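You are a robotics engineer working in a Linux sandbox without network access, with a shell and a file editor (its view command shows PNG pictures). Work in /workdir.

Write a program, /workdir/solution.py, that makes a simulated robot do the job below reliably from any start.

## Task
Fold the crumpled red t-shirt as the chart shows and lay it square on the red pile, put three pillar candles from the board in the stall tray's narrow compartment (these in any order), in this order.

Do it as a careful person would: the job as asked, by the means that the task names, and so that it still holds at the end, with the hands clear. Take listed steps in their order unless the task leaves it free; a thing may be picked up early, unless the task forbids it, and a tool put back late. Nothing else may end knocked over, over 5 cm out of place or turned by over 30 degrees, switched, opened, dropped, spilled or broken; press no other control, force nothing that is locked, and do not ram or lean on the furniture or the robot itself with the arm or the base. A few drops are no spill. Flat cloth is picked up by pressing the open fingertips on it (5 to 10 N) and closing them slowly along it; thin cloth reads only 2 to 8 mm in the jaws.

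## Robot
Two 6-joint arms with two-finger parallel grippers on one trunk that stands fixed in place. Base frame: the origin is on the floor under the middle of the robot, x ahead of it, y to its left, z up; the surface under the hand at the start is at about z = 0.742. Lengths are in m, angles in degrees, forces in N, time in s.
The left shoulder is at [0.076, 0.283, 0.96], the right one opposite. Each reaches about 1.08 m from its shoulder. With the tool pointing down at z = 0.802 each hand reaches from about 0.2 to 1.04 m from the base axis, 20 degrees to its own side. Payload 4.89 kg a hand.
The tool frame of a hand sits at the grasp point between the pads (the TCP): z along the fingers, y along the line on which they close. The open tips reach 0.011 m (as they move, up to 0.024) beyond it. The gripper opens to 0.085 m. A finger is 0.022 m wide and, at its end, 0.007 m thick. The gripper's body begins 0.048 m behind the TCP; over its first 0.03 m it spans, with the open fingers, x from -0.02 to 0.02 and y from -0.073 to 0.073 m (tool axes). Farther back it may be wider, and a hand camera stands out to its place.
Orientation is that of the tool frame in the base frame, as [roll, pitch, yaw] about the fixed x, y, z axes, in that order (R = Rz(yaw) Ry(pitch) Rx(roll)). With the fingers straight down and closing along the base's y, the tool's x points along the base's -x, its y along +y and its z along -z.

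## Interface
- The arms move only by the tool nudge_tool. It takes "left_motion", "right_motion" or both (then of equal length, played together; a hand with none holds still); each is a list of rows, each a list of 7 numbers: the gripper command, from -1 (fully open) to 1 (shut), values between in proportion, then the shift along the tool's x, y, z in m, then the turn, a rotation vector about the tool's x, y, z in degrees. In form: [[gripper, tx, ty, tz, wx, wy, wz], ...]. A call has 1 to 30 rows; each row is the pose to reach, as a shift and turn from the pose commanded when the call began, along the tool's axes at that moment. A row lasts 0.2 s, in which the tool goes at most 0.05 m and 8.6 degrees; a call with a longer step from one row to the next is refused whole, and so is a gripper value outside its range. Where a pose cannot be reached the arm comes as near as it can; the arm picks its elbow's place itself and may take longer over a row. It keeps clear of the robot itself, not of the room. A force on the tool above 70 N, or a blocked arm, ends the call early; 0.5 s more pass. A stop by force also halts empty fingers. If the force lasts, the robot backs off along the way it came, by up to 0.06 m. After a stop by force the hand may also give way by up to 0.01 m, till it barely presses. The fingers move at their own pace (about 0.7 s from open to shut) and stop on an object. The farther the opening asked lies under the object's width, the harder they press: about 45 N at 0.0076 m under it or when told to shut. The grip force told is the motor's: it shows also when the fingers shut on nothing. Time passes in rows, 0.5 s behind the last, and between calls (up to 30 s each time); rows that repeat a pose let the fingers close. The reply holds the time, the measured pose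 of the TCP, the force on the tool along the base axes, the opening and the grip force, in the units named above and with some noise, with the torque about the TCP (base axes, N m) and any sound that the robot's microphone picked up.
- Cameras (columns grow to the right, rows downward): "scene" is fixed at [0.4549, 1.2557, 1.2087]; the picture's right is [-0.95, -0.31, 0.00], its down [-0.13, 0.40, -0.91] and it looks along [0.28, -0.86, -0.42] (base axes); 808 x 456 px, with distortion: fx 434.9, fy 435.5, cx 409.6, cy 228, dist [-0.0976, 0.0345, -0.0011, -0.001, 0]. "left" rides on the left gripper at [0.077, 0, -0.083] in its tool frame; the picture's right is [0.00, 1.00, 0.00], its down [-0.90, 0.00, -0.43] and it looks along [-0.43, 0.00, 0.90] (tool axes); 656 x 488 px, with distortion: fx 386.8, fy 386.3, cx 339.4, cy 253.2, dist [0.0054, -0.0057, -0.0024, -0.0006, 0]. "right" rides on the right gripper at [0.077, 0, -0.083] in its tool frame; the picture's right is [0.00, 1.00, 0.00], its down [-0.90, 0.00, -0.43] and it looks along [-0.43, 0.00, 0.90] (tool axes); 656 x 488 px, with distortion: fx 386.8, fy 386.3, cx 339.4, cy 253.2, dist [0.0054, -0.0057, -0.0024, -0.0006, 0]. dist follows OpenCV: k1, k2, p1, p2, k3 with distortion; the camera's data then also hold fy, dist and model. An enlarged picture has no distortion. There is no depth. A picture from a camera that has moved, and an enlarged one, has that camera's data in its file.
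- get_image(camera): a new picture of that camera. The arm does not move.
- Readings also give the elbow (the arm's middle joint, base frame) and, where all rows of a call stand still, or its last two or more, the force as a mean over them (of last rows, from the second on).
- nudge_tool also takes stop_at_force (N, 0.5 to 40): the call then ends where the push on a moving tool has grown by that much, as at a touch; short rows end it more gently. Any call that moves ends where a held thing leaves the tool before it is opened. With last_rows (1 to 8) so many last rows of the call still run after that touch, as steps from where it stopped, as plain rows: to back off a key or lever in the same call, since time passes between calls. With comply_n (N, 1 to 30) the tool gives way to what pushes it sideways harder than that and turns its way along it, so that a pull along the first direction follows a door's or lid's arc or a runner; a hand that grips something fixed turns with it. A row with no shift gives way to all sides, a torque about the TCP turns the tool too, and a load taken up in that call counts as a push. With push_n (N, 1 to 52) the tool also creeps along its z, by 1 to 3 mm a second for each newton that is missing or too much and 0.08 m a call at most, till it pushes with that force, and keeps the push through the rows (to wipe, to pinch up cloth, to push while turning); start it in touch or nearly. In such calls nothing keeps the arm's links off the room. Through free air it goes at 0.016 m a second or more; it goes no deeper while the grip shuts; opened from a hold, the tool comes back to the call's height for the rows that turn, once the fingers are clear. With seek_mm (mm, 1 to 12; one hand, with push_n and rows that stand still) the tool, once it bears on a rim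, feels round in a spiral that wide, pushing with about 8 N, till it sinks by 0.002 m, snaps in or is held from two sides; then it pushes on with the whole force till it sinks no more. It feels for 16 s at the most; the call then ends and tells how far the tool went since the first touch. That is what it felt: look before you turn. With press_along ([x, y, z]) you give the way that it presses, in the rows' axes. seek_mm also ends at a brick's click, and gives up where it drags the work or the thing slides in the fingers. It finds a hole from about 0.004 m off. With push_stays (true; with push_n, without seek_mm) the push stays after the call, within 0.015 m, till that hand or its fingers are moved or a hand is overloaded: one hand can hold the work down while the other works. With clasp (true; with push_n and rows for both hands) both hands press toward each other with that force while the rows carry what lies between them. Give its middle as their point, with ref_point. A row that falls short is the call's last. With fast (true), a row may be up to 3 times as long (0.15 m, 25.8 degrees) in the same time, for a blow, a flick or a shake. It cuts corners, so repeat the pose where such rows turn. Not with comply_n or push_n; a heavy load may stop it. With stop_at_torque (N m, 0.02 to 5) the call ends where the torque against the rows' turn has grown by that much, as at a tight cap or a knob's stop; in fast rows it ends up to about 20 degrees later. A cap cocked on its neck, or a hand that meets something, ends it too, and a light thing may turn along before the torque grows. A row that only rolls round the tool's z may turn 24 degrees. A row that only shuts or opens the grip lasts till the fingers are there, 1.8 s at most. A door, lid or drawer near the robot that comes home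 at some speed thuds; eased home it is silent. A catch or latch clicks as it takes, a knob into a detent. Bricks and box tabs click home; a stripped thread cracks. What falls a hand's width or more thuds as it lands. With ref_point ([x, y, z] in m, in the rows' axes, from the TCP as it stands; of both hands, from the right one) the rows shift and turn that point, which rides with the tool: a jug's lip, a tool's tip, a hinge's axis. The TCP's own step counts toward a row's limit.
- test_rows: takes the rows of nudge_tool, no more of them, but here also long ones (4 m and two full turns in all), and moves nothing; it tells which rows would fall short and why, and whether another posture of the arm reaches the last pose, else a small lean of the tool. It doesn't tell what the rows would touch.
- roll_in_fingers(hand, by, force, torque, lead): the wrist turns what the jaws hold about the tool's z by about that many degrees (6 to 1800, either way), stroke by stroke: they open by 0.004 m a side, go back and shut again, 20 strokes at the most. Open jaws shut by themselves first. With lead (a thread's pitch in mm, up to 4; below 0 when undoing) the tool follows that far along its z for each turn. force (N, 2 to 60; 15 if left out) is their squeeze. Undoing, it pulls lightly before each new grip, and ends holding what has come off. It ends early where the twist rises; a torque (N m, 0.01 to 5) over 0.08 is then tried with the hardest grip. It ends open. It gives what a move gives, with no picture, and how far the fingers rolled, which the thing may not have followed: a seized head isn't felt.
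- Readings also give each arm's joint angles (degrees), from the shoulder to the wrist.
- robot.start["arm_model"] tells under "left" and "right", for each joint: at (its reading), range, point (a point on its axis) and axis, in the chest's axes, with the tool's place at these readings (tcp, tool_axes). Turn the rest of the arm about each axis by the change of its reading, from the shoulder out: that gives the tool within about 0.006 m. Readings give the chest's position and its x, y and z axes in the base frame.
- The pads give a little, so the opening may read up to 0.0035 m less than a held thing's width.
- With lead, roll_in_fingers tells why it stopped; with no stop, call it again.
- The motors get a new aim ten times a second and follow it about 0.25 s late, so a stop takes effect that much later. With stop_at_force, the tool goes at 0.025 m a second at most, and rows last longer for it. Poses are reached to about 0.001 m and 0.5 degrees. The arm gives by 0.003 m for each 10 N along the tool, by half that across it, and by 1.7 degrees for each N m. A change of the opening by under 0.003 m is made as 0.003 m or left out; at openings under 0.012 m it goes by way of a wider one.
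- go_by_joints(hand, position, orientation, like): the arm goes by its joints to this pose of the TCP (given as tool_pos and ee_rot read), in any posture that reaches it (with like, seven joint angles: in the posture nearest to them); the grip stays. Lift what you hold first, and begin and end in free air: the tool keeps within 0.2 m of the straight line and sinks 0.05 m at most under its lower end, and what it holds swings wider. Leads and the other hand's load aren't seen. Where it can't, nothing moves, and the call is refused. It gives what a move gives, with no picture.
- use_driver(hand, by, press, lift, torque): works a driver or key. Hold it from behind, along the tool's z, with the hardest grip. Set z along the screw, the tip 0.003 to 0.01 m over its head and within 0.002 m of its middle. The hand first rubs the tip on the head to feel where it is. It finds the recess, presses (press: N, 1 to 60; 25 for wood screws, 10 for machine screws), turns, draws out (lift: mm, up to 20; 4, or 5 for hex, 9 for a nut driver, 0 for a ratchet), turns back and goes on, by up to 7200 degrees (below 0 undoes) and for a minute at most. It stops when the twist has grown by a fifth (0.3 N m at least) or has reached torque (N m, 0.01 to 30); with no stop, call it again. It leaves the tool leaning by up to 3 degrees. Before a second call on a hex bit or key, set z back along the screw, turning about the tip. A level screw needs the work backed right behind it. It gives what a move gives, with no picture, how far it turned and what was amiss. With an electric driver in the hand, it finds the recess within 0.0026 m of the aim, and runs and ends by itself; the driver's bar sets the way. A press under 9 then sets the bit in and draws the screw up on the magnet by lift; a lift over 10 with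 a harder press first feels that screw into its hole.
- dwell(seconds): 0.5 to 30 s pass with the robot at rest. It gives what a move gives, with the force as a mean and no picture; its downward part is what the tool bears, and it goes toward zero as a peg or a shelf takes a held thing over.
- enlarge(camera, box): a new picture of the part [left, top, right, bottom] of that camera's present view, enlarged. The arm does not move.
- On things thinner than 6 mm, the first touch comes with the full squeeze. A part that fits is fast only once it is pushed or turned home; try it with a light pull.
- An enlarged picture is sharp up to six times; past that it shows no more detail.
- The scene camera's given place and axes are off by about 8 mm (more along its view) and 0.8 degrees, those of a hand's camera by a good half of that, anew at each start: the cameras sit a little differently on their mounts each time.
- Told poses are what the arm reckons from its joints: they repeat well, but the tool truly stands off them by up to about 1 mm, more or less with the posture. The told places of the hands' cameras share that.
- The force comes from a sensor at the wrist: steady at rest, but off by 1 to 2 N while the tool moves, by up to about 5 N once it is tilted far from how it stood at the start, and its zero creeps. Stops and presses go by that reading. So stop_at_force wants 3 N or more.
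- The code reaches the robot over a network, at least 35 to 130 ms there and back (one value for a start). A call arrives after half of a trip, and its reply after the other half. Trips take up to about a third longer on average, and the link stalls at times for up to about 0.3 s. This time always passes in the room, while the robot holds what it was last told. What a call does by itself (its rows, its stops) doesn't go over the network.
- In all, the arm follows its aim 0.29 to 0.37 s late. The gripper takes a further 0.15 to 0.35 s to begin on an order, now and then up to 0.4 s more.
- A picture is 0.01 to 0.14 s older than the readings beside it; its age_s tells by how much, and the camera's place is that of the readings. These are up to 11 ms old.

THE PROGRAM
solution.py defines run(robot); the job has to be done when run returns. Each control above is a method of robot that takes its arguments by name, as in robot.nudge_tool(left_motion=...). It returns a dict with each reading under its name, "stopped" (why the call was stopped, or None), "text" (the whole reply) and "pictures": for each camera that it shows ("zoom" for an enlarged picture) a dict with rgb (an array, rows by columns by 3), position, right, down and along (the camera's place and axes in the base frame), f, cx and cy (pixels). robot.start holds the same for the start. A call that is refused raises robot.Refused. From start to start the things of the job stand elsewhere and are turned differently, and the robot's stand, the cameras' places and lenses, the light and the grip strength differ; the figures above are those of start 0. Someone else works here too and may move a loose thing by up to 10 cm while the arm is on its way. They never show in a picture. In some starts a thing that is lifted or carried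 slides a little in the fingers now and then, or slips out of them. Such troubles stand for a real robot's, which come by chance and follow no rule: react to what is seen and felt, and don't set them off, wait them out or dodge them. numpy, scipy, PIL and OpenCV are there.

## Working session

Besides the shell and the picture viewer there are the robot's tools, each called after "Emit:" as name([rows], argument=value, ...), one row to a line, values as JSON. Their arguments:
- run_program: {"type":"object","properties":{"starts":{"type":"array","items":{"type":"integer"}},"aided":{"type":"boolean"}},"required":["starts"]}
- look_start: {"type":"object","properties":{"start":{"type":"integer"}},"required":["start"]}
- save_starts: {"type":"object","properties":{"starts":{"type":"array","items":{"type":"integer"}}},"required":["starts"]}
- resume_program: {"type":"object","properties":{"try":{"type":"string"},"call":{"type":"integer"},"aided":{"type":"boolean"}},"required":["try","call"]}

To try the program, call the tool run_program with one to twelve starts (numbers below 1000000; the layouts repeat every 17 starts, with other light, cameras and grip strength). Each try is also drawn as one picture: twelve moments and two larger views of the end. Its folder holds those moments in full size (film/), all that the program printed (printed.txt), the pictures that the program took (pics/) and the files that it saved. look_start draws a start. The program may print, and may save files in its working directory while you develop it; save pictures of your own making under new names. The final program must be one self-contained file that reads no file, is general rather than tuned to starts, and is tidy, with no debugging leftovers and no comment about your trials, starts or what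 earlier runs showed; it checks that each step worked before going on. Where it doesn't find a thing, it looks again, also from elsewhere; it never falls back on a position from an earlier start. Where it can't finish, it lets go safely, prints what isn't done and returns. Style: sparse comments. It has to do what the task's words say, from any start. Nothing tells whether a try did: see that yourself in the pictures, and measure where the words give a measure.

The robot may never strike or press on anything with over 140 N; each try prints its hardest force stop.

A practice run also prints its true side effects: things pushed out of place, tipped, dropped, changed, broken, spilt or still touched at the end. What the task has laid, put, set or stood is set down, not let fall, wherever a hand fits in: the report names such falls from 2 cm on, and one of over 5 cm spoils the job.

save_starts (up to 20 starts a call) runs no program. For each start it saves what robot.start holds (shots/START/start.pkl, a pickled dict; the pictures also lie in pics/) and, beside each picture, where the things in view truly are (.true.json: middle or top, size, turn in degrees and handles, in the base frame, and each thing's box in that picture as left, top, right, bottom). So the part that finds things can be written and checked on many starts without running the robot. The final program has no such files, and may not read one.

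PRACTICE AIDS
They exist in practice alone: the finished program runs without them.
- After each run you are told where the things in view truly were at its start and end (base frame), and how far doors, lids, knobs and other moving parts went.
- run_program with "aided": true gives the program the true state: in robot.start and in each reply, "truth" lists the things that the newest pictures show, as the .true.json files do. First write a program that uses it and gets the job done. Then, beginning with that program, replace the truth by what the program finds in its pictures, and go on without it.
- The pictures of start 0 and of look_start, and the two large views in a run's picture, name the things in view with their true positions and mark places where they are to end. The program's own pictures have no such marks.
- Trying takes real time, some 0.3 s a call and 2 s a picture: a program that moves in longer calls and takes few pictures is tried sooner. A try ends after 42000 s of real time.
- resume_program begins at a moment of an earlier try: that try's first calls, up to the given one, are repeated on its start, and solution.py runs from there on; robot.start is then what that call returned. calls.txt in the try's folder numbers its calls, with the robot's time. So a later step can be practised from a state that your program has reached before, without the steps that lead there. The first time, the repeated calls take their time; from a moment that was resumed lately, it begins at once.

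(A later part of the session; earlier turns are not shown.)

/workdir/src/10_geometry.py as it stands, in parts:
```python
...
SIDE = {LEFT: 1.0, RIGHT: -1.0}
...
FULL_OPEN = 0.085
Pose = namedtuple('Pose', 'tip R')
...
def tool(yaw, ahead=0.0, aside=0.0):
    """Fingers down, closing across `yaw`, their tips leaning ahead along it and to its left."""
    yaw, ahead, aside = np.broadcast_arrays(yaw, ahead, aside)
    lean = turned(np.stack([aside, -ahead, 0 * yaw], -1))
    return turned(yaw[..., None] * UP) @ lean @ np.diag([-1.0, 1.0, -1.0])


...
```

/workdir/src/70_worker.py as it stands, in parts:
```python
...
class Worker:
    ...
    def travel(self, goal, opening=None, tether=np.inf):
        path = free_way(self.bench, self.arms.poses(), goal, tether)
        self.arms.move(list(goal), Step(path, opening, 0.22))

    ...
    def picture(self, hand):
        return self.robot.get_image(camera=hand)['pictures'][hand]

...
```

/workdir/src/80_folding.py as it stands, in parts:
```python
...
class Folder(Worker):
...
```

```bash
cd /workdir && cat src/40_scene.py src/45_shirt.py
```

```text
# ---------------------------------------------------------------- things on the table

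TRAY_HALF = (0.182, 0.122)
TRAY_RIM = 0.022
TRAY_FLOOR = 0.006
COMPARTMENT = -0.144  # ahead of the tray's middle
NEAR_RIM = -0.179
PILE_TOP = 0.047
CANDLE_RADIUS = 0.0235
CANDLE_HEIGHT = 0.075
BOARD_TOP = 0.009
ROOM = Grid(Place(np.array([0.85, 0.1]), 0), 0.75, 1.1, 0.005)

Box = namedtuple('Box', 'place ahead left')
Stall = namedtuple('Stall', 'tray pile')


def tidy(mask, cells=1):
    return ndimage.binary_opening(ndimage.binary_closing(mask, iterations=cells), iterations=cells)


def blob(mask, weight):
    """The connected part of the mask that holds the most weight."""
    labels, count = ndimage.label(mask)
    sums = ndimage.sum(weight, labels, np.arange(1, count + 1))
    return labels == 1 + np.argmax(sums) if count and max(sums) > 0 else np.zeros_like(mask)


def hull(mask):
    corners = cv2.convexHull(np.int32(np.argwhere(mask)[:, ::-1]))
    return cv2.fillConvexPoly(np.zeros(mask.shape, np.uint8), corners, 1) > 0


def outside(box, xy):
    ahead, left = box.place.local(xy)
    return np.maximum(abs(ahead) - box.ahead, abs(left) - box.left)


def fit_box(outline, heading=None):
    """The box along most of an outline; it heads along its longer side unless told."""
    middle, size, angle = cv2.minAreaRect(np.float32(outline))
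    if heading is None:
        heading = angle + 90 * (size[1] > size[0])
    quarters = round((heading - angle) / 90)
    start = [*middle, angle + 90 * quarters, *np.roll(size, quarters) / 2]
    x = optimize.least_squares(lambda x: outside(Box(Place(x[:2], x[2]), *x[3:]), outline), start,
                               loss='soft_l1', f_scale=0.001, x_scale=[1, 1, 400, 1, 1]).x
    return Box(Place(x[:2], x[2]), *x[3:])


def agreed(views, grid, z, test):
    """The cells where most of the views that show them pass the test."""
    colours = [view.colours(at_height(grid.xy, z)) for view in views]
    return sum(test(c).astype(int) for c in colours) > 0.5 * sum(c.shown.astype(int) for c in colours)


def find_stall(views, grid, table_z, on_table):
    def filled(z, test):
        return ndimage.binary_fill_holes(tidy(agreed(views, grid, table_z + z, test), 2))

    wood = agreed(views, grid, table_z + TRAY_RIM, lambda c: c.wood)
    solid = filled(0.002, lambda c: c.wood | c.red) & filled(TRAY_RIM, lambda c: c.wood | c.red)
    tray = blob(tidy(solid & on_table, 3), wood)
    if not tray.any():
        return None
    tray &= grid.depth(hull(wood & tray)) > -0.006
    red = tray & filled(0.03, lambda c: c.red) & filled(0.04, lambda c: c.red)
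    pile = blob(red, red)
    if pile.sum() * grid.cell ** 2 < 0.03:
        return None
    box = fit_box(grid.outline(tray))
    if length(np.subtract(box[1:], TRAY_HALF)) > 0.006 + 2 * grid.cell:
        return None
    place = box.place
    if place.local(grid.xy[pile].mean(0))[0] < 0:
        place = place.shifted(0, 0, 180)
    place = Place(place.xy, wrap(place.heading))
    return Stall(place, fit_box(grid.outline(pile), place.heading))


def find_candles(view, grid, top_z):
    """Middles of the bright discs of a candle's width at this height."""
    colours = view.colours(at_height(grid.xy, top_z))
    white = np.float32(np.log(colours.light) - abs(colours.warm - 0.06))
    contrasts = []
    for spoke in toward(np.arange(0, 360, 15)) / grid.cell:
        inner, outer = (ndimage.shift(white, -spoke * radius, order=1, mode='nearest')
                        for radius in (CANDLE_RADIUS - 0.0055, CANDLE_RADIUS + 0.003))
        contrasts.append(np.clip(inner - outer, -0.12, 0.12) / 0.12)
    table = np.median(colours.light[colours.table]) if colours.table.any() else 150
    score = np.mean(contrasts, 0) * (ndimage.median_filter(colours.light, 7) > min(1.13 * table, 238))
    score[grid.depth(colours.shown) < CANDLE_RADIUS] = 0
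    labels, count = ndimage.label(score > 0.7)
    return [np.average(grid.xy[labels == i], 0, score[labels == i] - 0.7)
            for i in range(1, count + 1) if score[labels == i].max() > 0.8]


def bare_table(views, z):
    bare = np.any([tidy(view.colours(at_height(ROOM.xy, z)).table, 2) for view in views], 0)
    if not bare.any():
        raise Setback('the table was not found')
    return blob(bare, bare)


class Bench:
    """What is known of the table: its top, what stands on it and how high."""

    def __init__(self, views, z):
        self.z = z
        bare = bare_table(views, z)
        self.edge = ROOM.depth(hull(bare))
        self.stall = find_stall(views, ROOM, z, self.edge > -0.08)
        if self.stall is None:
            raise Setback('the stall tray was not found')
        things = (agreed(views, ROOM, z, lambda c: c.shown) & (self.edge > 0) & ~bare
                  & (outside(Box(self.stall.tray, *TRAY_HALF), ROOM.xy) > 0.015))
        things = tidy(ndimage.binary_fill_holes(tidy(things, 2)), 4)
        red = tidy(agreed(views, ROOM, z + 0.02, lambda c: c.red), 2)
        shirt = blob(red & things, red)
        if not shirt.any():
            raise Setback('the shirt was not found')
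        self.shirt = ROOM.xy[shirt].mean(0)
        fine, off_red = Grid(Place(np.array([0.65, 0.0]), 0), 0.5, 0.8, 0.0025), -ROOM.depth(red)
        self.candles = [xy for view in views for xy in find_candles(view, fine, z + BOARD_TOP + CANDLE_HEIGHT)
                        if self.inside(xy) > -0.04 and ROOM.sample(off_red, xy) > 0.04]
        near_candle = nearest(ROOM.xy, self.candles)
        # Unknown things are taken to be about as tall as they are wide.
        unknown = np.clip(2.5 * ROOM.depth(things), 0, 0.3) * (length(ROOM.xy - self.shirt) > 0.21)
        self.relief = np.select([near_candle < CANDLE_RADIUS, near_candle < 0.06],
                                [BOARD_TOP + CANDLE_HEIGHT, BOARD_TOP * things],
                                np.maximum(unknown, 0.038 * things))
        self.room = -ROOM.depth(self.relief > 0)
        self.tall_room = -ROOM.depth(self.relief > 0.04)
        self.set_stall(self.stall)

    def set_stall(self, stall):
        self.stall = stall
        heights = np.maximum.reduce([self.relief, TRAY_RIM * (self.off_tray(ROOM.xy) < 0),
                                     (PILE_TOP + 0.02) * (outside(stall.pile, ROOM.xy) < 0)])
        self.heights = self.z + ndimage.maximum_filter(heights, 5)

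    def inside(self, xy):
        return ROOM.sample(self.edge, xy)

    def off_tray(self, xy):
        return outside(Box(self.stall.tray, *TRAY_HALF), xy)

    def off_things(self, xy):
        return ROOM.sample(self.room, xy)

    def off_tall(self, xy):
        return ROOM.sample(self.tall_room, xy)

    def clear(self, xy):
        return np.minimum(self.off_things(xy), self.off_tray(xy))

    def headroom(self, balls):
        """Each ball's height over what is under it."""
        underside = np.vstack([-UP, at_height(0.75 * toward(np.arange(0, 360, 72)), -0.66)])
        points = balls[..., None, :] + BALL_RADII[:, None, None] * underside
        return (points[..., 2] - ROOM.sample(self.heights, points)).min(-1)


# ---------------------------------------------------------------- the shirt's shape
# Its frame lies between the collar's two corners and heads from hem to collar.

HEM = -0.472
PRINT = -0.15
DIAGONAL = 0.56
BODY = 0.18  # half widths
FOLDED = 0.101
FOLD_LINE = 0.096
SHOULDER = (-0.062, 0.14)
TUCK_GRIPS = (-0.06, -0.44)
TUCK_DRAG = 0.03
WAIST = -0.228
WAIST_GRIP = 0.076
PACKET = 0.12  # half length


def polyline(*corners, step=0.03):
    return np.concatenate([np.linspace(a, b, int(length(np.subtract(b, a)) / step) + 2)
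                           for a, b in zip(corners, corners[1:])])


def mirrored(points):
    return np.concatenate([points, points * (1, -1)])


def patch(back, front, half_width):
    """Points all over a rectangle, as (ahead, left)."""
    axes = [np.linspace(a, b, int((b - a) / 0.065) + 2) for a, b in ((back, front), (-half_width, half_width))]
    return np.reshape(np.meshgrid(*axes), (2, -1))


SLEEVE = polyline((-0.042, 0.157), (-0.11, 0.255), (-0.2, 0.195))
COLLAR = mirrored(polyline((-0.026, 0), (-0.022, 0.028), (-0.002, 0.054), (-0.042, 0.15), step=0.012))
TRUNK = mirrored(polyline((-0.24, BODY), (HEM, BODY), (HEM, 0)))

Collar = namedtuple('Collar', 'place grips')


def silhouette(tucked):
    points = np.concatenate([COLLAR, TRUNK, *(SLEEVE * (1, side) for side in tucked)])
    for side in tucked:
        points[side * points[:, 1] > FOLDED, 1] = side * FOLDED
    return points


class Cloth:
    """The shirt as seen from above."""

    def __init__(self, views, bench, height=0.005):
        self.bench = bench
        self.grid = grid = Grid(Place(bench.shirt, 0), 0.5, 0.5, 0.002)
        red = agreed(views, grid, bench.z + height, lambda c: c.red) & self.known(grid.xy)
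        self.mask = ndimage.binary_fill_holes(blob(tidy(red), red))
        if self.mask.sum() * grid.cell ** 2 < 0.012:
            raise Setback('the shirt was not found')
        self.middle = grid.xy[self.mask].mean(0)
        self.depths = grid.depth(self.mask)
        self.outline = grid.outline(self.mask)
        self.printed = grid.xy[~red & (self.depths > 0.015)]

    def known(self, xy):
        return (self.bench.off_tray(xy) > -0.005) & (self.bench.off_tall(xy) > -0.03)

    def depth(self, xy):
        return self.grid.sample(self.depths, xy)

    def misses(self, place, shape):
        points = place.point(*shape.T)
        return self.depth(points) * (self.bench.off_tray(points) > 0) * (self.bench.inside(points) > 0)

    def flat(self, near, tucked=()):
        """The shirt's place, if its outline is that of a flat one with these sides tucked."""
        shape = silhouette(tucked)
        place = near.shifted(*optimize.least_squares(lambda x: self.misses(near.shifted(*x), shape), np.zeros(3),
                                                     loss='soft_l1', f_scale=0.002, x_scale=[0.01, 0.01, 3]).x)
        return place if np.quantile(abs(self.misses(place, shape)), 0.8) < 0.02 else None

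    def sleeves_out(self, shirt):
        return self.depth(shirt.point(-0.12, [-0.175, 0.175])).min() > 0

    def sticking_out(self, shirt, tucked):
        ahead, left = shirt.local(self.outline)
        return max(ahead.max(), HEM - 0.015 - ahead.min(), *((side * left).max() - FOLDED for side in tucked))

    def print_place(self, shirt):
        ahead, left = shirt.local(self.printed)
        points = self.printed[(abs(ahead - PRINT) < 0.1) & (abs(left) < 0.08)]
        if len(points) * self.grid.cell ** 2 < 0.001:
            return None
        middle = Place(points.mean(0), shirt.heading)
        ahead, left = middle.local(points[middle.local(points)[0] > 0].mean(0))
        return middle.shifted(0, 0, np.degrees(np.arctan2(left, ahead)))

    def collar(self):
        """Two corners of the outline with a hollow between them and a shoulder to either side."""
        line = ndimage.gaussian_filter1d(self.outline, 1.0, 0, mode='wrap')
        arc = np.cumsum(length(line - np.roll(line, 1, 0)))

        def at(s):
            return np.stack([np.interp(s, arc, part, period=arc[-1]) for part in line.T], -1)

        middle, half = (part.reshape(-1, 1) for part in np.meshgrid(arc, np.arange(0.05, 0.072, 0.002)))
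        sides = np.array([SIDE[hand] for hand in HANDS])
        ends = middle + half * sides
        tips, shoulders = at(ends), at(ends + 0.095 * sides)
        across = tips[:, :1] - tips[:, 1:]
        place = Place(tips.mean(1, keepdims=True), bearing(across) - 90)
        turns = wrap(bearing(at(ends + 0.015) - tips) - bearing(tips - at(ends - 0.015)))
        drop, width = place.local(shoulders)
        misfit = (np.hstack([(length(across) - 0.112) / 0.01, (place.local(at(middle))[0] + 0.02) / 0.009,
                             np.minimum(turns - 70, 0) / 14, (drop + 0.04) / 0.025,
                             (width * sides - 0.14) / 0.012]) ** 2).sum(1)
        best = misfit.argmin()
        self.misfit = misfit[best]
        if misfit[best] > 9:
            return None
        place = Place(place.xy[best, 0], wrap(place.heading[best, 0]))
        return Collar(place, dict(zip(HANDS, shoulders[best] - 0.024 * toward(place.heading + 10 * sides))))

    def corners(self):
        """For each point of the outline, the way into the cloth and how blunt it is there."""
        cells = self.grid.xy[::2, ::2][self.mask[::2, ::2]]
        near = length(self.outline[:, None] - cells) < 0.045
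        return unit(near @ cells / near.sum(1)[:, None] - self.outline), near.sum(1) / 400
```

```bash
cd /workdir && cat src/50_layout.py src/60_routes.py src/70_worker.py
```

```text
# ---------------------------------------------------------------- where to work

Layout = namedtuple('Layout', 'cost flat side drags')
Handover = namedtuple('Handover', 'cost tray rest')
TABLE_BOUNDS = [(0.3, 1.1), (-0.7, 0.7), (-60, 60)]
SLIDE_BOUNDS = [(-0.4, 0.4), (-0.5, 0.5), (-50, 50)]
DRAG_BOUNDS = [(0, 0.16), (0, 0.16)]
# The pile stays, is slid nearer, or is slid nearer once the packet has been made aside.
HANDOVERS = [(0, []), (3, SLIDE_BOUNDS), (14, SLIDE_BOUNDS + TABLE_BOUNDS)]


def cheapest(cost, bounds, count=200):
    """Differential evolution; the cost function rates a whole population at once."""
    rng = np.random.default_rng(0)
    low, high = np.reshape(bounds, (-1, 2)).T
    x = rng.uniform(low, high, (count, len(low)))
    costs = cost(x.T[..., None]) + np.zeros(count)
    for _ in range(20 * len(low)):
        leaders = x[rng.choice(np.argsort(costs)[:count // 4], count)]
        step = leaders - x + rng.permutation(x) - rng.permutation(x)
        trial = np.clip(x + rng.uniform(0.4, 0.9, (count, 1)) * step, (x + low) / 2, (x + high) / 2)
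        trial_costs = cost(trial.T[..., None])
        better = trial_costs < costs
        x[better], costs[better] = trial[better], trial_costs[better]
    return costs.min(), x[costs.argmin()]


def place_from(x):
    return Place(np.stack(x[:2], -1), x[2])


def excess(amount, scale):
    return (np.maximum(amount, 0).max(-1) / scale) ** 2


def reach_cost(hand, xy, lean_line=None):
    """Leaning adds reach; a pinching hand can lean along one line only."""
    offset = xy - ARM_BASE[hand][:2]
    gain = 1.25 if lean_line is None else abs(dot(unit(offset), toward(lean_line)))
    distance = length(offset)
    return (excess(distance - 0.915 - 0.095 * gain, 0.007) + excess(distance - 0.88, 0.13)
            + excess(0.39 - distance, 0.01) + excess(0.29 - xy[..., 0], 0.01))


def pair_cost(place, ahead, half_span, lean_line=None):
    return sum(reach_cost(h, place.point(ahead, SIDE[h] * half_span), lean_line) for h in HANDS)


def crowding(gaps, least=0.008):
    return excess(least - gaps, 0.007) + excess(least + 0.03 - gaps, 0.05)


def knocking(bench, xy, least=0.02):
    gaps = bench.off_tall(xy)
    return crowding(gaps, least) + excess(least - 0.012 - gaps, 0.001)


def after_tuck(shirt, side, drags):
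    """Where the shirt lies once its two grips have been drawn outward by so much more."""
    turn = side * (drags[0] - drags[1]) / np.subtract(*TUCK_GRIPS)
    middle = np.mean(TUCK_GRIPS)
    return shirt.shifted(middle, side * (TUCK_DRAG + sum(drags) / 2), np.degrees(turn)).shifted(-middle)


def strip_box(shirt):
    return Box(shirt.shifted(HEM / 2), -HEM / 2, FOLDED)


def flat_cost(bench, shirt):
    body, sleeves = shirt.point(*patch(HEM, -0.02, BODY)), shirt.point(*mirrored(SLEEVE).T)
    return (crowding(bench.clear(body), 0.0) + knocking(bench, body)
            + crowding(bench.off_tall(sleeves)) + excess(-bench.clear(sleeves), 0.05)
            + excess(-bench.inside(body), 0.07) + pair_cost(shirt, [-0.5, SHOULDER[0]], SHOULDER[1]))


def tuck_cost(bench, shirt, side, drags):
    after = after_tuck(shirt, side, drags)
    line = side * FOLD_LINE
    reach = [sum(reach_cost(hand, shirt.point([ahead], line), shirt.heading)
                 + 0.5 * reach_cost(hand, shirt.point([ahead], line - 0.17 * side))
                 + 0.5 * reach_cost(hand, after.point([ahead], line))
                 for hand, ahead in zip(hands, TUCK_GRIPS)) for hands in (HANDS, HANDS[::-1])]
    return (np.minimum(*reach) + crowding(bench.clear(after.point(*patch(HEM, 0, FOLDED + 0.02))))
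            + excess(0.02 - bench.inside(shirt.point(TUCK_GRIPS, line)), 0.018)
            + excess(-bench.inside(after.point([HEM], line)), 0.05)
            + excess(sum(drags), 0.2) + excess(abs(drags[0] - drags[1]), 0.07))


def handover_places(bench, x):
    return (bench.stall.tray.shifted(*x[:3]) if len(x) else None), (place_from(x[3:]) if len(x) > 3 else None)


def carried_along(place, before, after):
    return after.shifted(*before.local(place.xy), place.heading - before.heading)


def handover_cost(bench, cloth, grip, x):
    """Of taking the cloth in this box, so far ahead of its middle, to the pile."""
    def carry(box, ahead, goal):
        return (pair_cost(box.place, [ahead], WAIST_GRIP, box.place.heading + 90)
                + pair_cost(goal, [-PACKET, PACKET], WAIST_GRIP))

    tray, rest = handover_places(bench, x)
    home, pile = bench.stall.tray, bench.stall.pile.place
    if tray is None:
        return carry(cloth, grip, pile)
    cost = excess(np.hypot(*x[:2]), 0.3) + excess(abs(x[2]), 30)
    if rest is not None:
        packet = rest.point(*patch(-PACKET - 0.02, PACKET + 0.01, FOLDED + 0.005))
        cost = cost + carry(cloth, grip, rest) + crowding(np.minimum(bench.clear(packet), bench.inside(packet)))
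        cloth, grip = Box(rest, PACKET + 0.005, FOLDED + 0.005), 0.02 - PACKET
    for share in (0.6, 1):
        place = home.shifted(*share * x[:3])
        border = place.point(*patch(-TRAY_HALF[0], *TRAY_HALF))
        cost = (cost + crowding(np.minimum(bench.off_things(border), outside(cloth, border)), 0.015)
                + excess(0.11 - bench.inside(place.point([0])), 0.01) + excess(-bench.inside(border), 0.07))
    return cost + carry(cloth, grip, carried_along(pile, home, tray))


def plan_handover(bench, cloth, grip, ways=HANDOVERS):
    plans = []
    for bother, bounds in ways:
        if all(plan.cost > bother for plan in plans):
            cost, x = cheapest(lambda x: handover_cost(bench, cloth, grip, x), bounds)
            plans.append(Handover(cost + bother, *handover_places(bench, x)))
    return min(plans, key=lambda plan: plan.cost)


def plan_layout(bench, shirt=None, sides=(1, -1)):
    """Where to spread the shirt, unless it lies already, and how to tuck it so that all grips are in reach."""
    def cost(x, order):
        place = place_from(x)
        total = 0 if shirt else flat_cost(bench, place)
        for side, drags in zip(order, (x[3:5], x[5:7])):
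            total = total + tuck_cost(bench, place, side, drags)
            place = after_tuck(place, side, drags)
        return total + handover_cost(bench, strip_box(place), 0, x[7:])

    plans = []
    spots = [(value, value) for value in (*shirt.xy, shirt.heading)] if shirt else TABLE_BOUNDS
    for (bother, bounds), order in itertools.product(HANDOVERS, itertools.permutations(sides)):
        if all(plan.cost > bother for plan in plans):
            total, x = cheapest(lambda x: cost(x, order), spots + 2 * DRAG_BOUNDS + bounds)
            plans.append(Layout(total + bother, place_from(x), order[0], x[3:5]))
    return min(plans, key=lambda plan: plan.cost)


# The way of the hand that trails the shirt: ahead of where its far end comes to lie, and height.
TRAIL = [(-0.18, 0.68), (-0.18, 0.59), (0.28, 0.35)]
# Ahead, share of their span, height and lean of the hands that draw the hanging shirt onto the table.
DRAW = [(0, 1, 0.44, 25), (0, 1, 0.335, 25), (-0.2, 1, 0.115, 0), (-0.32, 0.8, 0.04, 0), (-0.32, 0.8, 0.18, 0)]
DRAWN = np.concatenate([polyline((ahead, 0.3 * ahead - 0.135), (ahead, 0.135 - 0.3 * ahead), step=0.045)
                        for ahead in np.linspace(-0.33, 0.02, 9)])
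HIGH_REACH = 0.92


def plan_trail(bench, holder):
    def cost(x):
        place = place_from(x)
        end, lane = place.point(*patch(-0.07, 0.1, 0.08)), place.point(*patch(-0.19, 0.2, 0.06))
        first, last = place.point([TRAIL[0][0]]), place.point([TRAIL[-1][0]])
        return (0.3 * crowding(np.minimum(bench.clear(end), bench.inside(end) - 0.04))
                + knocking(bench, lane, 0.05) + excess(0.03 - bench.clear(lane), 0.06)
                + excess(0.05 - bench.inside(lane), 0.1) + excess(abs(place.heading - sideways), 50)
                + reach_cost(OTHER[holder], place.point([-0.05, 0.05])) + reach_cost(holder, last)
                + excess(distance_from(holder, first) - HIGH_REACH, 0.01)
                + excess(0.3 - length(first - PARK[OTHER[holder]].tip[:2]), 0.02))

    sideways = 90 * SIDE[holder]
    total, x = cheapest(cost, TABLE_BOUNDS[:2] + [(sideways - 80, sideways + 80)])
    return total, place_from(x)


def plan_draw(bench):
    def cost(x):
        place = place_from(x)
        area, shoulder = place.point(*DRAWN.T), place.point([-0.06])
        return (sum(pair_cost(place, [ahead], share * DIAGONAL / 2) for ahead, share, *_ in DRAW[1:4])
                + sum(reach_cost(h, shoulder, outward(h, shoulder)) for h in HANDS)
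                + excess(abs(place.heading), 60) + knocking(bench, area)
                + excess(0.02 - bench.clear(area), 0.03)
                + excess(0.04 - bench.inside(place.point(-0.25, [-0.2, 0.2])), 0.02))

    return place_from(cheapest(cost, TABLE_BOUNDS)[1])


# ---------------------------------------------------------------- how to get there

# Fingertips by hand, the yaw across which they close, and the lean wished for.
Station = namedtuple('Station', 'tips yaw lean pinch', defaults=((0, 0), False))
LEANS = np.array([lean for lean in itertools.product(range(-70, 71, 10), repeat=2) if np.hypot(*lean) < 73])
NO_PINCH = (abs(LEANS[:, 0]) > 30) | (LEANS[:, 1] != 0)
IMPOSSIBLE = 1e4


def smoothest(leans, rolls, costs, rigid):
    """The cheapest chain of leans, one for each point of a way; a rigid load keeps its lean."""
    total, origins = costs[0], []
    for i in range(1, len(costs)):
        change = (length(leans[i - 1][:, None] - leans[i]) / 20) ** 2
        if rigid:
            change = IMPOSSIBLE * (1 - np.eye(len(LEANS)))
        steps = total[:, None] + change + IMPOSSIBLE * (abs(rolls[i - 1][:, None] - rolls[i]) > 90)
        origins.append(steps.argmin(0))
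        total = steps.min(0) + costs[i]
    picks = [total.argmin()]
    for origin in reversed(origins):
        picks.insert(0, origin[picks[0]])
    return total.min(), (np.arange(len(picks)), np.array(picks))


def best_route(bench, choices, twists, held, rigid):
    """Legs of poses, one leg a station, for the best of these (penalty, stations)."""
    least, legs = 200, None
    for penalty, stations in sorted(choices, key=lambda choice: choice[0]):
        if penalty >= least:
            break
        hands = list(stations[0].tips)
        idle = [arm_shape(hand, held.get(hand, PARK[hand]))[0] for hand in HANDS if hand not in hands]
        ends = np.cumsum([0] + [1 + int(max(abs(b.yaw - a.yaw) / 30,
                                            *(length(b.tips[h] - a.tips[h]) / 0.15 for h in hands)))
                                for a, b in zip(stations, stations[1:])])
        shares = np.stack([np.interp(range(ends[-1] + 1), ends, row) for row in np.eye(len(ends))], 1)
        options = {hand: [] for hand in hands}
        for hand, flip, twist in itertools.product(hands, (0, 180), twists):
            yaws = shares @ [[s.yaw + flip + twist] for s in stations]
            poses = Pose((shares @ [s.tips[hand] for s in stations])[:, None], tool(yaws, *LEANS.T))
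            balls, margin = arm_shape(hand, poses)
            if margin.max(1).min() < 0:
                continue
            leans = Place(0, yaws).point(*LEANS.T) - (shares @ [s.lean for s in stations])[:, None]
            costs = ((length(leans) / 50) ** 2 + excess(0.002 - bench.headroom(balls)[..., 1:], 0.002)
                     + IMPOSSIBLE * (margin < 0) + (twist / 12) ** 2 / len(yaws))
            costs[ends[[s.pinch for s in stations]]] += IMPOSSIBLE * NO_PINCH + (LEANS[:, 0] / 15) ** 2
            if hand in held:
                costs[0] += 6 * (3 - (poses.R[0] * held[hand].R).sum((1, 2)))
            options[hand].append((costs.min(1).sum(), poses, balls, leans, costs))
        for choice in sorted(itertools.product(*options.values()), key=lambda c: sum(o[0] for o in c)):
            if penalty + sum(option[0] for option in choice) >= least:
                break
            for order in itertools.permutations(zip(hands, choice)):
                total, way, others = penalty, {}, idle
                for hand, (_, poses, balls, leans, costs) in order:
                    clashes = sum(arms_gap(balls, other) < 0.01 for other in others)
                    cost, picks = smoothest(leans, posture(hand, poses)[..., 5], costs + IMPOSSIBLE * clashes, rigid)
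                    total, others = total + cost, [balls[picks][:, None]]
                    way[hand] = list(map(Pose, poses.tip[:, 0], poses.R[picks]))
                if total < least:
                    least, legs = total, [[{h: way[h][i + 1] for h in hands} for i in range(a, b)]
                                          for a, b in zip([-1, *ends], ends)]
    if legs is None:
        raise Setback('the arms found no way')
    return legs


def swing(start, goal, straight):
    """Poses between two, by the joints; the fingertips may keep to straight lines."""
    path = [dict(start) for _ in range(16)]
    for hand in goal:
        postures = np.linspace(posture(hand, start[hand]), posture(hand, goal[hand]), len(path))
        for poses, q, tip in zip(path, postures, np.linspace(start[hand].tip, goal[hand].tip, len(path))):
            poses[hand] = Pose(tip, pose_of(hand, q).R) if straight else pose_of(hand, q)
    return path[1:]


def slack(bench, path):
    """For each pose, how far the arms are from their limits, each other and all else."""
    poses = {hand: Pose(*map(np.array, zip(*(stop[hand] for stop in path)))) for hand in HANDS}
    balls, gaps = map(list, zip(*(arm_shape(hand, poses[hand]) for hand in HANDS)))
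    gaps.append(arms_gap(*balls) - 0.01)
    if bench:
        gaps += [bench.headroom(arm).min(-1) - 0.012 for arm in balls]
    return np.min(gaps, 0)


def free_way(bench, start, goal, tether=np.inf):
    def raised(poses, z):
        return {h: Pose(at_height(poses[h].tip, max(poses[h].tip[2], z)), poses[h].R) for h in goal}

    ends = slack(bench, [start, {**start, **goal}]).min()
    detours = [[]] + [[raised(start, z), raised(goal, z)] for z in (0.92, 1.1)]
    detours += [[raised(start, 0.92), {h: PARK[h] for h in goal}, raised(goal, 0.92)]]
    orders = [[goal]] + [[[hand], [OTHER[hand]]] for hand in HANDS if len(goal) == 2]
    ways = []
    for order, detour, straight in itertools.product(orders, detours, (True, False)):
        path = [start]
        for stop, hands in itertools.product(detour + [goal], order):
            path += swing(path[-1], {hand: stop[hand] for hand in hands}, straight)
        span = max(length(poses[LEFT].tip - poses[RIGHT].tip) for poses in path)
        least = min(slack(bench, path).min() - min(ends, 0), tether - span)
        if least > -0.001:
            return path
        ways.append((least, path))
    least, path = max(ways, key=lambda way: way[0])
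    if least < -0.012:
        raise Setback('the arms found no free way')
    return path


# ---------------------------------------------------------------- looking and reaching

CAMERA = np.array([0.077, 0, -0.083 - TIP])
TABLE_GUESS = 0.742


def sighting(target, distance, R, off_axis):
    """The pose that shows the target so many degrees off the fingers' direction."""
    cos, sin = toward(off_axis)
    return Pose(target - R @ (CAMERA + distance * np.array([-sin, 0, cos])), R)


class Worker:
    def __init__(self, robot):
        self.robot, self.arms, self.bench = robot, Arms(robot), None
        self.mounts, self.tints, self.holding = {}, {}, set()

    def alone(self, poses):
        """These poses, with an idle hand out of the way."""
        return {**{hand: PARK[hand] for hand in HANDS if hand not in self.holding}, **poses}

    def route(self, *choices, twists=(0, -15, 15, -30, 30), penalties=itertools.repeat(0), rigid=False):
        return best_route(self.bench, zip(penalties, choices), twists, self.arms.poses(self.holding), rigid)

    def travel(self, goal, opening=None, tether=np.inf):
        path = free_way(self.bench, self.arms.poses(), goal, tether)
        self.arms.move(list(goal), Step(path, opening, 0.22))

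    def follow(self, *legs, speed=0.2):
        self.arms.move(list(legs[0][0]), *(Step(leg, speed=speed) for leg in legs))

    def release(self, opening, *legs):
        hands, self.holding = list(self.holding), set()
        self.arms.move(hands, Step(opening=opening), *(Step(leg, speed=0.08) for leg in legs[:-1]), Step(legs[-1]))

    def picture(self, hand):
        return self.robot.get_image(camera=hand)['pictures'][hand]

    def look(self, hand):
        return View(self.picture(hand), self.mounts[hand], self.tints[hand])

    def overlook(self, xy, distance, offsets, hand=None):
        """Views from above of points ahead and left of a spot, as seen from the arm's base."""
        hand = hand or nearer_hand(xy)
        place, views = Place(xy, outward(hand, xy)), []
        for offset in offsets:
            target = at_height(place.point(*offset), self.bench.z)
            goals = [self.alone({hand: sighting(target, distance, tool(place.heading, lean), 14)})
                     for lean in sorted(range(-44, 45, 3), key=lambda lean: abs(lean + 14))]
            slacks = slack(self.bench, [{**self.arms.poses(), **goal} for goal in goals])
            self.travel(goals[np.minimum(slacks, 0.005).argmax()], FULL_OPEN)
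            views.append(self.look(hand))
        return views

    def survey(self):
        middle = np.mean([pose.tip[1] for pose in self.arms.poses().values()]) + 0.1
        lanes = {LEFT: 0.24 + 0.7 * middle, RIGHT: -0.22 + 0.5 * middle}
        shots = []
        for x, z, yaw, ahead, aside in [(0.42, 1.22, 0, -20, 0), (0.6, 1.25, 0, 5, 0),
                                        (0.66, 1.18, -75, 5, 15), (0.66, 1.18, 75, -5, -15)]:
            self.travel({h: Pose(np.array([x, lanes[h], z]), tool(yaw * SIDE[h], ahead, aside * SIDE[h]))
                         for h in HANDS}, FULL_OPEN)
            shots += [(hand, self.picture(hand)) for hand in HANDS]
        self.mounts = fit_mounts(shots)
        self.tints = {hand: table_tint([p for h, p in shots if h == hand]) for hand in HANDS}
        views = [View(picture, self.mounts[hand], self.tints[hand]) for hand, picture in shots]
        self.bench = Bench(views, self.touch_table(ROOM.depth(bare_table(views, TABLE_GUESS))))

    def touch_table(self, room):
        merits = {h: np.minimum(room, 0.15) - 0.3 * abs(distance_from(h, ROOM.xy) - 0.65) for h in HANDS}
        hand = max(HANDS, key=lambda h: merits[h].max())
        xy = ROOM.xy.reshape(-1, 2)[merits[hand].argmax()]
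        above = {hand: Pose(at_height(xy, TABLE_GUESS + 0.25), tool(outward(hand, xy)))}
        self.travel(self.alone(above), 0.015)
        self.follow([moved(above, -0.225 * UP)])
        if not self.arms.move([hand], Step([moved(above, -0.28 * UP)], speed=0.02), stop_at_force=5):
            raise Setback('the table was not felt')
        self.arms.move([hand], Step(rows=4), push_n=3)
        z = self.arms.pose(hand).tip[2]
        self.follow([above])
        return z
```

```bash
cd /workdir && cat src/80_folding.py dev/debug.py /tmp/exp.py dev/build.sh dev/ed.py dev/sum.sh
```

```text
# ---------------------------------------------------------------- folding

class Folder(Worker):
    def pair(self, place, ahead, half_span, height, lean=0.0, pinch=False):
        """A station of both hands side by side, closing along the place's heading."""
        tips = {h: at_height(place.point(ahead, SIDE[h] * half_span), self.bench.z + height) for h in HANDS}
        return Station(tips, place.heading + 90, lean * toward(place.heading), pinch)

    def pinch(self, above, down, opening, feel=False):
        hands = list(above[-1])
        self.travel(self.alone(above[-1]), opening)
        if feel:
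            self.arms.move(hands, Step(down, speed=0.025), stop_at_force=4)
        else:
            self.follow([{hand: Pose(tip + (0.003 + 0.011 * abs(R[2, 0])) * UP, R)
                          for hand, (tip, R) in down[-1].items()}])
        self.arms.move(hands, Step(rows=3), push_n=6)
        self.holding.update(hands)
        self.arms.move(hands, Step(opening=0, rows=2), push_n=6)
        self.check_hold()

    def check_hold(self):
        if any(self.arms.width(hand) < 0.0008 for hand in self.holding):
            raise Setback('the cloth is not in the fingers')

    def span(self):
        return length(self.arms.pose(LEFT).tip - self.arms.pose(RIGHT).tip)

    def see_cloth(self, distance=0.6, offsets=((-0.14, 0), (0.12, 0))):
        for _ in range(3):
            cloth = Cloth(self.overlook(self.bench.shirt, distance, offsets), self.bench)
            shift, self.bench.shirt = length(cloth.middle - self.bench.shirt), cloth.middle
            if shift < 0.08:
                break
        return cloth

    def take_corner(self, cloth, costs):
        """Pinch a sharp corner; beside a rim the fingers close along the rim if they can."""
        bench = self.bench
        inward, blunt = cloth.corners()
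        spots = cloth.outline + 0.013 * inward
        unfit = excess(0.015 - np.minimum(bench.inside(spots), bench.off_tray(spots))[:, None], 0.005)
        costs = {h: costs[h] + 50 * blunt + unfit + reach_cost(h, spots[:, None], outward(h, spots[:, None]))
                 for h in costs}
        hand = min(costs, key=lambda h: costs[h].min())
        spot, way_in = spots[costs[hand].argmin()], inward[costs[hand].argmin()]
        off_rim = bench.clear(spot)
        if abs(off_rim) < 0.05:
            around = toward(np.arange(0, 360, 30))
            way_in = np.sign(off_rim) * unit(bench.clear(spot + 0.015 * around) @ around)
        twists, choices = np.arange(-60, 91, 30), []
        for twist in twists:
            xy = spot + max(0.022 + 0.024 * abs(toward(twist)[1]) - abs(off_rim), 0) * way_in
            choices.append([Station({hand: at_height(xy, bench.z + z)}, bearing(way_in) + twist, pinch=True)
                            for z in (0.06, 0.012)])
        above, down = self.route(*choices, twists=[0], penalties=abs(twists) / 10)
        self.pinch(above, [moved(down[-1], -0.015 * UP)], 0.04, feel=True)

    def trail(self, holder, place):
        """Let the shirt hang from one hand, then drag its lowest part straight on the table."""
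        xy = self.arms.pose(holder).tip[:2]
        top = xy - max(distance_from(holder, xy) - HIGH_REACH, 0) * toward(outward(holder, xy))
        way = [(xy, 0.3), (top, TRAIL[0][1])] + [(place.point(ahead), z) for ahead, z in TRAIL]
        first, lift, over, *drag = self.route([Station({holder: at_height(xy, self.bench.z + z)}, 0) for xy, z in way],
                                        twists=range(-60, 91, 30))
        self.travel(first[-1])
        self.check_hold()
        self.follow(lift, over)
        self.bench.shirt = place.xy
        self.follow(*drag, speed=0.12)
        self.check_hold()

    def take_far_end(self, hand, place):
        end = place.xy
        for _ in range(3):
            cloth = Cloth(self.overlook(end, 0.42, [(-0.03, 0)], hand), self.bench)
            distances = length(cloth.outline - place.point(0.5))
            aim, end = end, cloth.outline[distances.argmax()]
            if length(end - aim) < 0.1:
                break
        self.take_corner(cloth, {hand: -400 * distances})

    def draw(self, place):
        """Stretch the shirt between the hands and draw what hangs from them onto the table."""
        def stations(span):
            return [self.pair(place, ahead, share * span / 2, height, lean)._replace(yaw=place.heading)
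                    for ahead, share, height, lean in DRAW]

        bar, stretch, *_ = self.route(stations(self.span())[:1] + stations(DIAGONAL + 0.02))
        self.travel(bar[-1], tether=self.span() + 0.005)
        self.arms.move(HANDS, Step(stretch, speed=0.025), stop_at_force=4)
        self.check_hold()
        self.bench.shirt = place.point(-0.17)
        *legs, up = self.route(stations(self.span() - 0.016))
        self.follow(*legs)
        self.release(0.05, up)

    def unfurl(self, cloth, face_down=None):
        """Take the shirt by two opposite ends; a hand that reaches across turns it over."""
        place, trails = plan_draw(self.bench), {hand: plan_trail(self.bench, hand) for hand in HANDS}
        costs = {hand: trails[hand][0] - 15 * SIDE[hand] * place.local(cloth.middle)[1] for hand in HANDS}
        if face_down:
            costs = {h: costs[h] + 100 * (SIDE[h] * face_down.local(cloth.outline)[1] > -0.12) for h in HANDS}
        self.take_corner(cloth, costs)
        holder, = self.holding
        self.trail(holder, trails[holder][1])
        self.take_far_end(OTHER[holder], trails[holder][1])
        self.draw(place)

    def lay_out(self, collar, goal):
        """Lift the shirt by its shoulders and lay it down from the hem on."""
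        across = collar.grips[LEFT] - collar.grips[RIGHT]
        start, half = Place(collar.grips[RIGHT] + across / 2, wrap(bearing(across) - 90)), length(across) / 2
        taut = SHOULDER[1] - 0.004
        stations = [self.pair(start, 0, half, 0.07), self.pair(start, 0, half, 0, pinch=True),
                    self.pair(start, -0.08, taut, 0.42), self.pair(goal, -0.35, taut, 0.55),
                    self.pair(goal, -0.5, taut, 0.47), self.pair(goal, -0.228, taut, 0.18, 20),
                    self.pair(goal, SHOULDER[0], taut, 0.012, 25), self.pair(goal, SHOULDER[0], taut, 0.04, 25),
                    self.pair(goal, SHOULDER[0] - 0.03, taut, 0.14, 20)]
        try:
            above, down, *lift, lower, lay, clear, up = self.route(stations, twists=range(-75, 91, 15))
        except Setback:
            return False
        self.pinch(above, down, 0.03)
        self.follow(*lift)
        self.check_hold()
        self.bench.shirt = goal.point(HEM / 2)
        self.follow(lower, lay)
        self.release(0.03, clear, up)
        return True

    def spread(self, goal):
        """Bring the shirt to lie flat and face up."""
        lays, cloth = 0, self.see_cloth()
        for _ in range(14):
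            collar = cloth.collar()
            shirt = collar and cloth.flat(collar.place)
            if shirt and not cloth.print_place(shirt):
                lays = 0
                self.unfurl(cloth, face_down=shirt)
            elif shirt and lays and (lays > 2 or cloth.sleeves_out(shirt)):
                return shirt
            elif collar and lays < 3 and self.lay_out(collar, goal):
                lays += 1
            else:
                lays = 0
                self.unfurl(cloth)
            cloth = self.see_cloth()
        raise Setback('the shirt would not lie flat')

    def tuck(self, shirt, side, drags):
        """Lift the shirt along a fold line and lay it down again over its hanging side and sleeve."""
        def station(hands, place, out, height, stretch=0.003, pinch=False):
            spots = place.point(grips + (stretch, -stretch), side * (FOLD_LINE + out))
            return Station(dict(zip(hands, at_height(spots, self.bench.z + height))), place.heading, pinch=pinch)

        grips, after = np.array(TUCK_GRIPS), after_tuck(shirt, side, drags)
        grips[1] += np.clip(0.012 - self.bench.inside(shirt.point(grips[1], side * FOLD_LINE)), 0, 0.07)
        above, down, lift, *lay, clear, up = self.route(*([
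            station(hands, shirt, 0, 0.07, 0), station(hands, shirt, 0, 0, 0, True),
            *(station(hands, shirt, *spot) for spot in ((-0.17, 0.18), (-0.17, 0.145), (-0.08, 0.065),
                                                        (-0.04, 0.035), (0.005, 0.012))),
            *(station(hands, after, *spot) for spot in ((-0.015, 0.006), (0.01, 0.014), (0, 0.14)))]
            for hands in (HANDS, HANDS[::-1])))
        self.pinch(above, down, 0.032)
        self.follow(lift)
        self.check_hold()
        self.bench.shirt = after.point(HEM / 2)
        self.follow(*lay)
        self.release(0.014, clear, up)
        return after

    def fold_sides(self):
        shirt, tucked = self.spread(plan_layout(self.bench).flat), []
        while len(tucked) < 2:
            plan = plan_layout(self.bench, shirt, [side for side in (1, -1) if side not in tucked])
            expected = self.tuck(shirt, plan.side, plan.drags)
            tucked.append(plan.side)
            cloth = self.see_cloth()
            shirt = cloth.flat(expected, tucked)
            if not shirt or not cloth.print_place(shirt) or cloth.sticking_out(shirt, tucked) > 0.012:
                raise Setback('a side did not fold neatly')
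        return shirt, cloth.print_place(shirt)


import sys, os, pickle, time
np.set_printoptions(precision=3, suppress=True, linewidth=200)
class Spy:
    """logs calls and saves pictures"""
    def __init__(s, robot):
        sys.stdout = open('log.txt', 'w', buffering=1)
        s.r, s.Refused, s.start, s.n, s.t0, s.truth = robot, robot.Refused, robot.start, 0, time.time(), {}
        if 'left_tool_pos' not in s.start: s.start = robot.dwell(seconds=.5)
        s.last = s.start
        s.k = int(os.getcwd().split('start')[-1])
        global SPY; SPY = s
    def where(s):
        f = sys._getframe(2); out = []
        while f and f.f_code.co_name != 'run':
            if f.f_code.co_name[0] != '<': out.append(f.f_code.co_name)
            f = f.f_back
        return [o for o in out[::-1] if o not in ('move', 'picture', 'look', 'attempt', 'traced')]
    def save(s, tag, **d):
        s.n += 1; pickle.dump(dict(d, tag=tag), open(f'p{s.n:03d}.pkl', 'wb')); return s.n
    def __getattr__(s, name):
        def call(**kw):
            r = getattr(s.r, name)(**kw); w = s.where()
            if name in ('get_image', 'enlarge'):
                p = next(iter(r['pictures'].values()))
                n = s.save('/'.join(w[-2:]), **p, truth=r.get('truth'), cam=kw['camera'], reading={k: v for k, v in s.last.items() if k[:4] in ('left', 'righ')})
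                t = [t for t in r.get('truth') or [] if t['name'] == 'red t-shirt']
                for x in r.get('truth') or []: s.truth[x['name']] = x
                print('pic', n, kw['camera'], '/'.join(w), t and {k: t[0].get(k) for k in ('own_corners', 'neck', 'top_z')})
            elif name == 'test_rows':
                if 'short' in r['text']: print('TEST', '/'.join(w), r['text'][:400])
            else:
                s.last = r
                print(f"  [{'/'.join(w[-3:])}] t={r['time']} real={time.time()-s.t0:.0f}", *[f"{h[0]}: p={r[h+'_tool_pos']} F={r.get(h+'_mean force', r[h+'_ft_force'])} w={r[h+'_gripper_width']}" for h in HANDS if h + '_motion' in kw],
                      *[l[:150] for l in r['text'].split('\n') if not l.startswith(('time', 'left_', 'right_', 'chest', 'left joints', 'right joints'))])
            return r
        return call
def film(tag, box=None):
    r = SPY.r.enlarge(camera='scene', box=list(box)) if box else SPY.r.get_image(camera='scene')
    print('film', SPY.save(tag, **next(iter(r['pictures'].values())), truth=r.get('truth'), cam='scene'), tag)
_route = best_route
def best_route(*a, **k):
    legs = _route(*a, **k)
    print('  route', *[f"{h[0]}: yaw {bearing(legs[0][-1][h].R[:,1])-90:.0f} leans {[int(np.degrees(np.arccos(min(1,-l[-1][h].R[2,2])))+.5) for l in legs]}" for h in legs[0][0]])
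    return legs
_Cloth = Cloth.__init__
def _cloth(s, views, bench, *a, **k):
    _Cloth(s, views, bench, *a, **k)
    g = Grid(Place(s.middle, 0), .33, .33, .0012); pts = at_height(g.xy, bench.z + .005); im = np.zeros(g.shape + (3,), np.uint8)
    for v in views[::-1]:
        m = v.shows(pts); im[m] = cv2.remap(v.rgb, v.project(pts).astype(np.float32), None, 1)[m]
    c = s.collar(); print('  collar', round(s.misfit, 1), c)
    for P, col, r in [(s.outline[::4], (0, 0, 255), 1)] + ([(np.array(list(c.grips.values())), (0, 255, 0), 3)] if c else []):
        for q in g.index(P).T: cv2.circle(im, (int(q[1]), int(q[0])), r, col, -1)
    SPY.save('ortho', rgb=im[::-1, ::-1].copy())
Cloth.__init__ = _cloth
_flat=Cloth.flat
def flat(s,near,tucked=()):
    p=_flat(s,near,tucked); q=p or near
    print('flat',p,'q80 %.3f'%np.quantile(abs(s.misses(q,silhouette(tucked))),.8),'from near',np.array(near.local(q.xy)),'%.1f'%(q.heading-near.heading),'out',tucked and s.sticking_out(q,tucked),'sleeves',s.sleeves_out(q))
    pp=s.print_place(q)
    if pp: print('  print',np.array(q.local(pp.xy)),'%.1f'%(pp.heading-q.heading),len(s.printed))
    return p
Cloth.flat=flat
def _plain(x):
    if isinstance(x, tuple) and hasattr(x, '_fields'): return ('@', type(x).__name__, [_plain(v) for v in x])
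    if isinstance(x, dict): return {k: _plain(v) for k, v in x.items()}
    return x
def _rich(x):
    if isinstance(x, tuple) and len(x) == 3 and isinstance(x[0], str) and x[0] == '@': return globals()[x[1]](*map(_rich, x[2]))
    if isinstance(x, dict): return {k: _rich(v) for k, v in x.items()}
    return x
def keep(job, name="state", **more):
    pickle.dump(_plain(dict(bench=job.bench.__dict__, mounts=job.mounts, tints=job.tints, **more)), open(name + '.pkl', 'wb'))
def restore(job, path):
    d = _rich(pickle.load(open(path, 'rb'))); job.bench = Bench.__new__(Bench); job.bench.__dict__ = d['bench']; job.mounts, job.tints = d['mounts'], d['tints']; return d
def run(robot):
    import traceback
    try: main(Spy(robot))
    except Exception: print('CRASH', traceback.format_exc())
def main(robot):
    f=Folder(robot)
    f.survey(); print('z',f.bench.z, f.bench.stall, f.bench.candles); keep(f)
    shirt,pp=f.fold_sides(); keep(f,'strip',shirt=shirt,pp=pp)
#!/bin/sh
cd /workdir; cat src/*.py dev/debug.py /tmp/exp.py > solution.py; python3 -m py_compile solution.py
def sub(p,a,b):
    import glob; p=glob.glob('/workdir/src/'+p+'*')[0] if '/' not in p else p
    s=open(p).read(); assert a in s,(p,a); open(p,'w').write(s.replace(a,b))
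def cut(p,a,b,new):
    import glob; p=glob.glob('/workdir/src/'+p+'*')[0] if '/' not in p else p
    s=open(p).read(); i=s.index(a); j=s.index(b,i) if b else len(s); open(p,'w').write(s[:i]+new+s[j:])
#!/bin/bash
cd /workdir; for d in $(ls -d runs/$1* | sort -V); do echo "== $d  $(grep -oE 't=[0-9.]+ real=[0-9]+' $d/log.txt | tail -1)"; grep -E "${2:-collar|^flat|print|Setback:|Error|NOTE}" $d/log.txt | sed -E 's/np.float64//g; s/array//g; s/([0-9]\.[0-9]{3})[0-9]+/\1/g' | cut -c1-${W:-170}; done
```

```bash
cd /workdir && cat > /tmp/exp.py <<'E'
def main(robot):
    f=Folder(robot)
    f.travel({h: Pose(np.array([0.68, 0.25*SIDE[h], 1.25]), tool(0, 70)) for h in HANDS}, FULL_OPEN)
    for h in HANDS: f.picture(h)
E
dev/build.sh; cat dev/sheet.py
```

```text
import sys,glob,pickle,cv2,numpy as np,os,re
# sheet.py RUNPREFIX cols width [ids or tag regex]
runs=sorted(glob.glob(f'/workdir/runs/{sys.argv[1]}' + ('' if '_' in sys.argv[1] else '_*')),key=lambda r:int(r.split('start')[-1]))
cols=int(sys.argv[2]); W=int(sys.argv[3]); H=int(W*float(os.environ.get("ASP",.66)))
sel=sys.argv[4:]
ims=[]
for run in runs:
  fs=sorted(glob.glob(run+'/p[0-9]*.pkl'))
  for j,f in enumerate(fs):
    p=pickle.load(open(f,'rb')); n=int(os.path.basename(f)[1:4])
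    if sel and not any((int(s) in (n,j-len(fs))) if re.fullmatch(r'-?\d+',s) else re.search(s,p.get('tag','')) for s in sel): continue
    im=p['rgb'][:,:,::-1]
    if im.shape[1]==808 and 'CROP' in os.environ:
        x0,y0,x1,y1=map(int,os.environ['CROP'].split(',')); im=im[y0:y1,x0:x1]
    if 'box' in p:
        im=im.copy(); x0,x1,y0,y1=p['box']; r=(x1-x0)/im.shape[0]
        for x in np.arange(np.ceil(x0*10)/10,x1,.1):
            cv2.putText(im,'%.1f'%x,(2,int((x1-x)/r)),0,.5,(255,255,0),1)
            for y in np.arange(np.ceil(y0*10)/10,y1,.1):
                cv2.drawMarker(im,(int((y1-y)/r),int((x1-x)/r)),(255,255,0),0,7)
                cv2.putText(im,'%.1f'%y,(int((y1-y)/r)-10,im.shape[0]-4),0,.5,(255,255,0),1)
    k=min(W/im.shape[1],H/im.shape[0]); im=cv2.resize(im,None,fx=k,fy=k,interpolation=cv2.INTER_AREA)[:H,:W]
    c=np.zeros((H,W,3),np.uint8); c[:im.shape[0],:im.shape[1]]=im
    cv2.putText(c,run.split('start')[-1]+':'+str(n)+' '+p.get('tag',''),(5,16),0,.5,(0,255,255),1,cv2.LINE_AA); ims.append(c)
while len(ims)%cols: ims.append(c*0)
cv2.imwrite('/tmp/a.png',np.vstack([np.hstack(ims[j:j+cols]) for j in range(0,len(ims),cols)]))
```

Emit:
run_program(starts=[5,1])

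```text
start 5: the program ran to its end; ended at 3 s after 3 calls; force stops 0; side effects: none; picture: runs/045_start5/film.png
truly, at the start (base frame, m): red t-shirt middle [0.721, -0.372, 0.762], its own corners (two of the hem, then the upper outer ends) [[0.654, -0.418, 0.741], [0.685, -0.248, 0.741], [0.78, -0.336, 0.741], [0.719, -0.396, 0.741]], the middle of its top edge [0.783, -0.335, 0.741], 19% lying open; pillar candle middle [0.501, -0.076, 0.782], turned 95.0 degrees; stall tray's narrow compartment top [0.994, 0.524, 0.742], turned -141.0 degrees; pillar candle middle [0.573, -0.07, 0.782], turned 95.0 degrees; pillar candle middle [0.429, -0.083, 0.782], turned 95.0 degrees; plastic tray middle [0.697, -0.371, 0.754], turned -127.0 degrees; board middle [0.511, -0.076, 0.74], turned 95.0 degrees
truly, at the end (base frame, m): red t-shirt middle [0.721, -0.372, 0.762], its own corners (two of the hem, then the upper outer ends) [[0.654, -0.418, 0.741], [0.685, -0.248, 0.741], [0.78, -0.336, 0.741], [0.719, -0.396, 0.741]], the middle of its top edge [0.783, -0.335, 0.741], 19% lying open; pillar candle middle [0.501, -0.076, 0.782], turned 95.0 degrees; stall tray's narrow compartment top [0.994, 0.524, 0.742], turned -141.0 degrees; pillar candle middle [0.573, -0.07, 0.782], turned 95.0 degrees; pillar candle middle [0.429, -0.083, 0.782], turned 95.0 degrees

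start 1: the program ran to its end; ended at 4 s after 3 calls; force stops 0; side effects: none; picture: runs/045_start1/film.png
truly, at the start (base frame, m): red t-shirt middle [0.905, -0.288, 0.759], its own corners (two of the hem, then the upper outer ends) [[0.886, -0.367, 0.738], [0.795, -0.22, 0.738], [0.925, -0.222, 0.737], [0.92, -0.308, 0.737]], the middle of its top edge [0.926, -0.219, 0.738], 19% lying open; pillar candle middle [0.529, -0.227, 0.779], turned 27.0 degrees; stall tray's narrow compartment top [0.476, 0.395, 0.738], turned -85.0 degrees; pillar candle middle [0.562, -0.291, 0.779], turned 27.0 degrees; pillar candle middle [0.595, -0.355, 0.779], turned 27.0 degrees; board middle [0.566, -0.3, 0.737], turned 27.0 degrees; folded red t-shirt middle [0.65, 0.409, 0.769], turned -85.0 degrees; folding chart middle [1.059, 0.063, 0.865], turned -105.0 degrees
truly, at the end (base frame, m): red t-shirt middle [0.905, -0.288, 0.759], its own corners (two of the hem, then the upper outer ends) [[0.886, -0.367, 0.738], [0.795, -0.22, 0.738], [0.925, -0.222, 0.737], [0.92, -0.308, 0.737]], the middle of its top edge [0.926, -0.219, 0.738], 19% lying open; pillar candle middle [0.529, -0.227, 0.779], turned 27.0 degrees; stall tray's narrow compartment top [0.476, 0.395, 0.738], turned -85.0 degrees; pillar candle middle [0.562, -0.291, 0.779], turned 27.0 degrees; pillar candle middle [0.595, -0.355, 0.779], turned 27.0 degrees
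```

```bash
cd /workdir && ASP=.744 python3 dev/sheet.py 045 2 640
```

```text
(no output)
```

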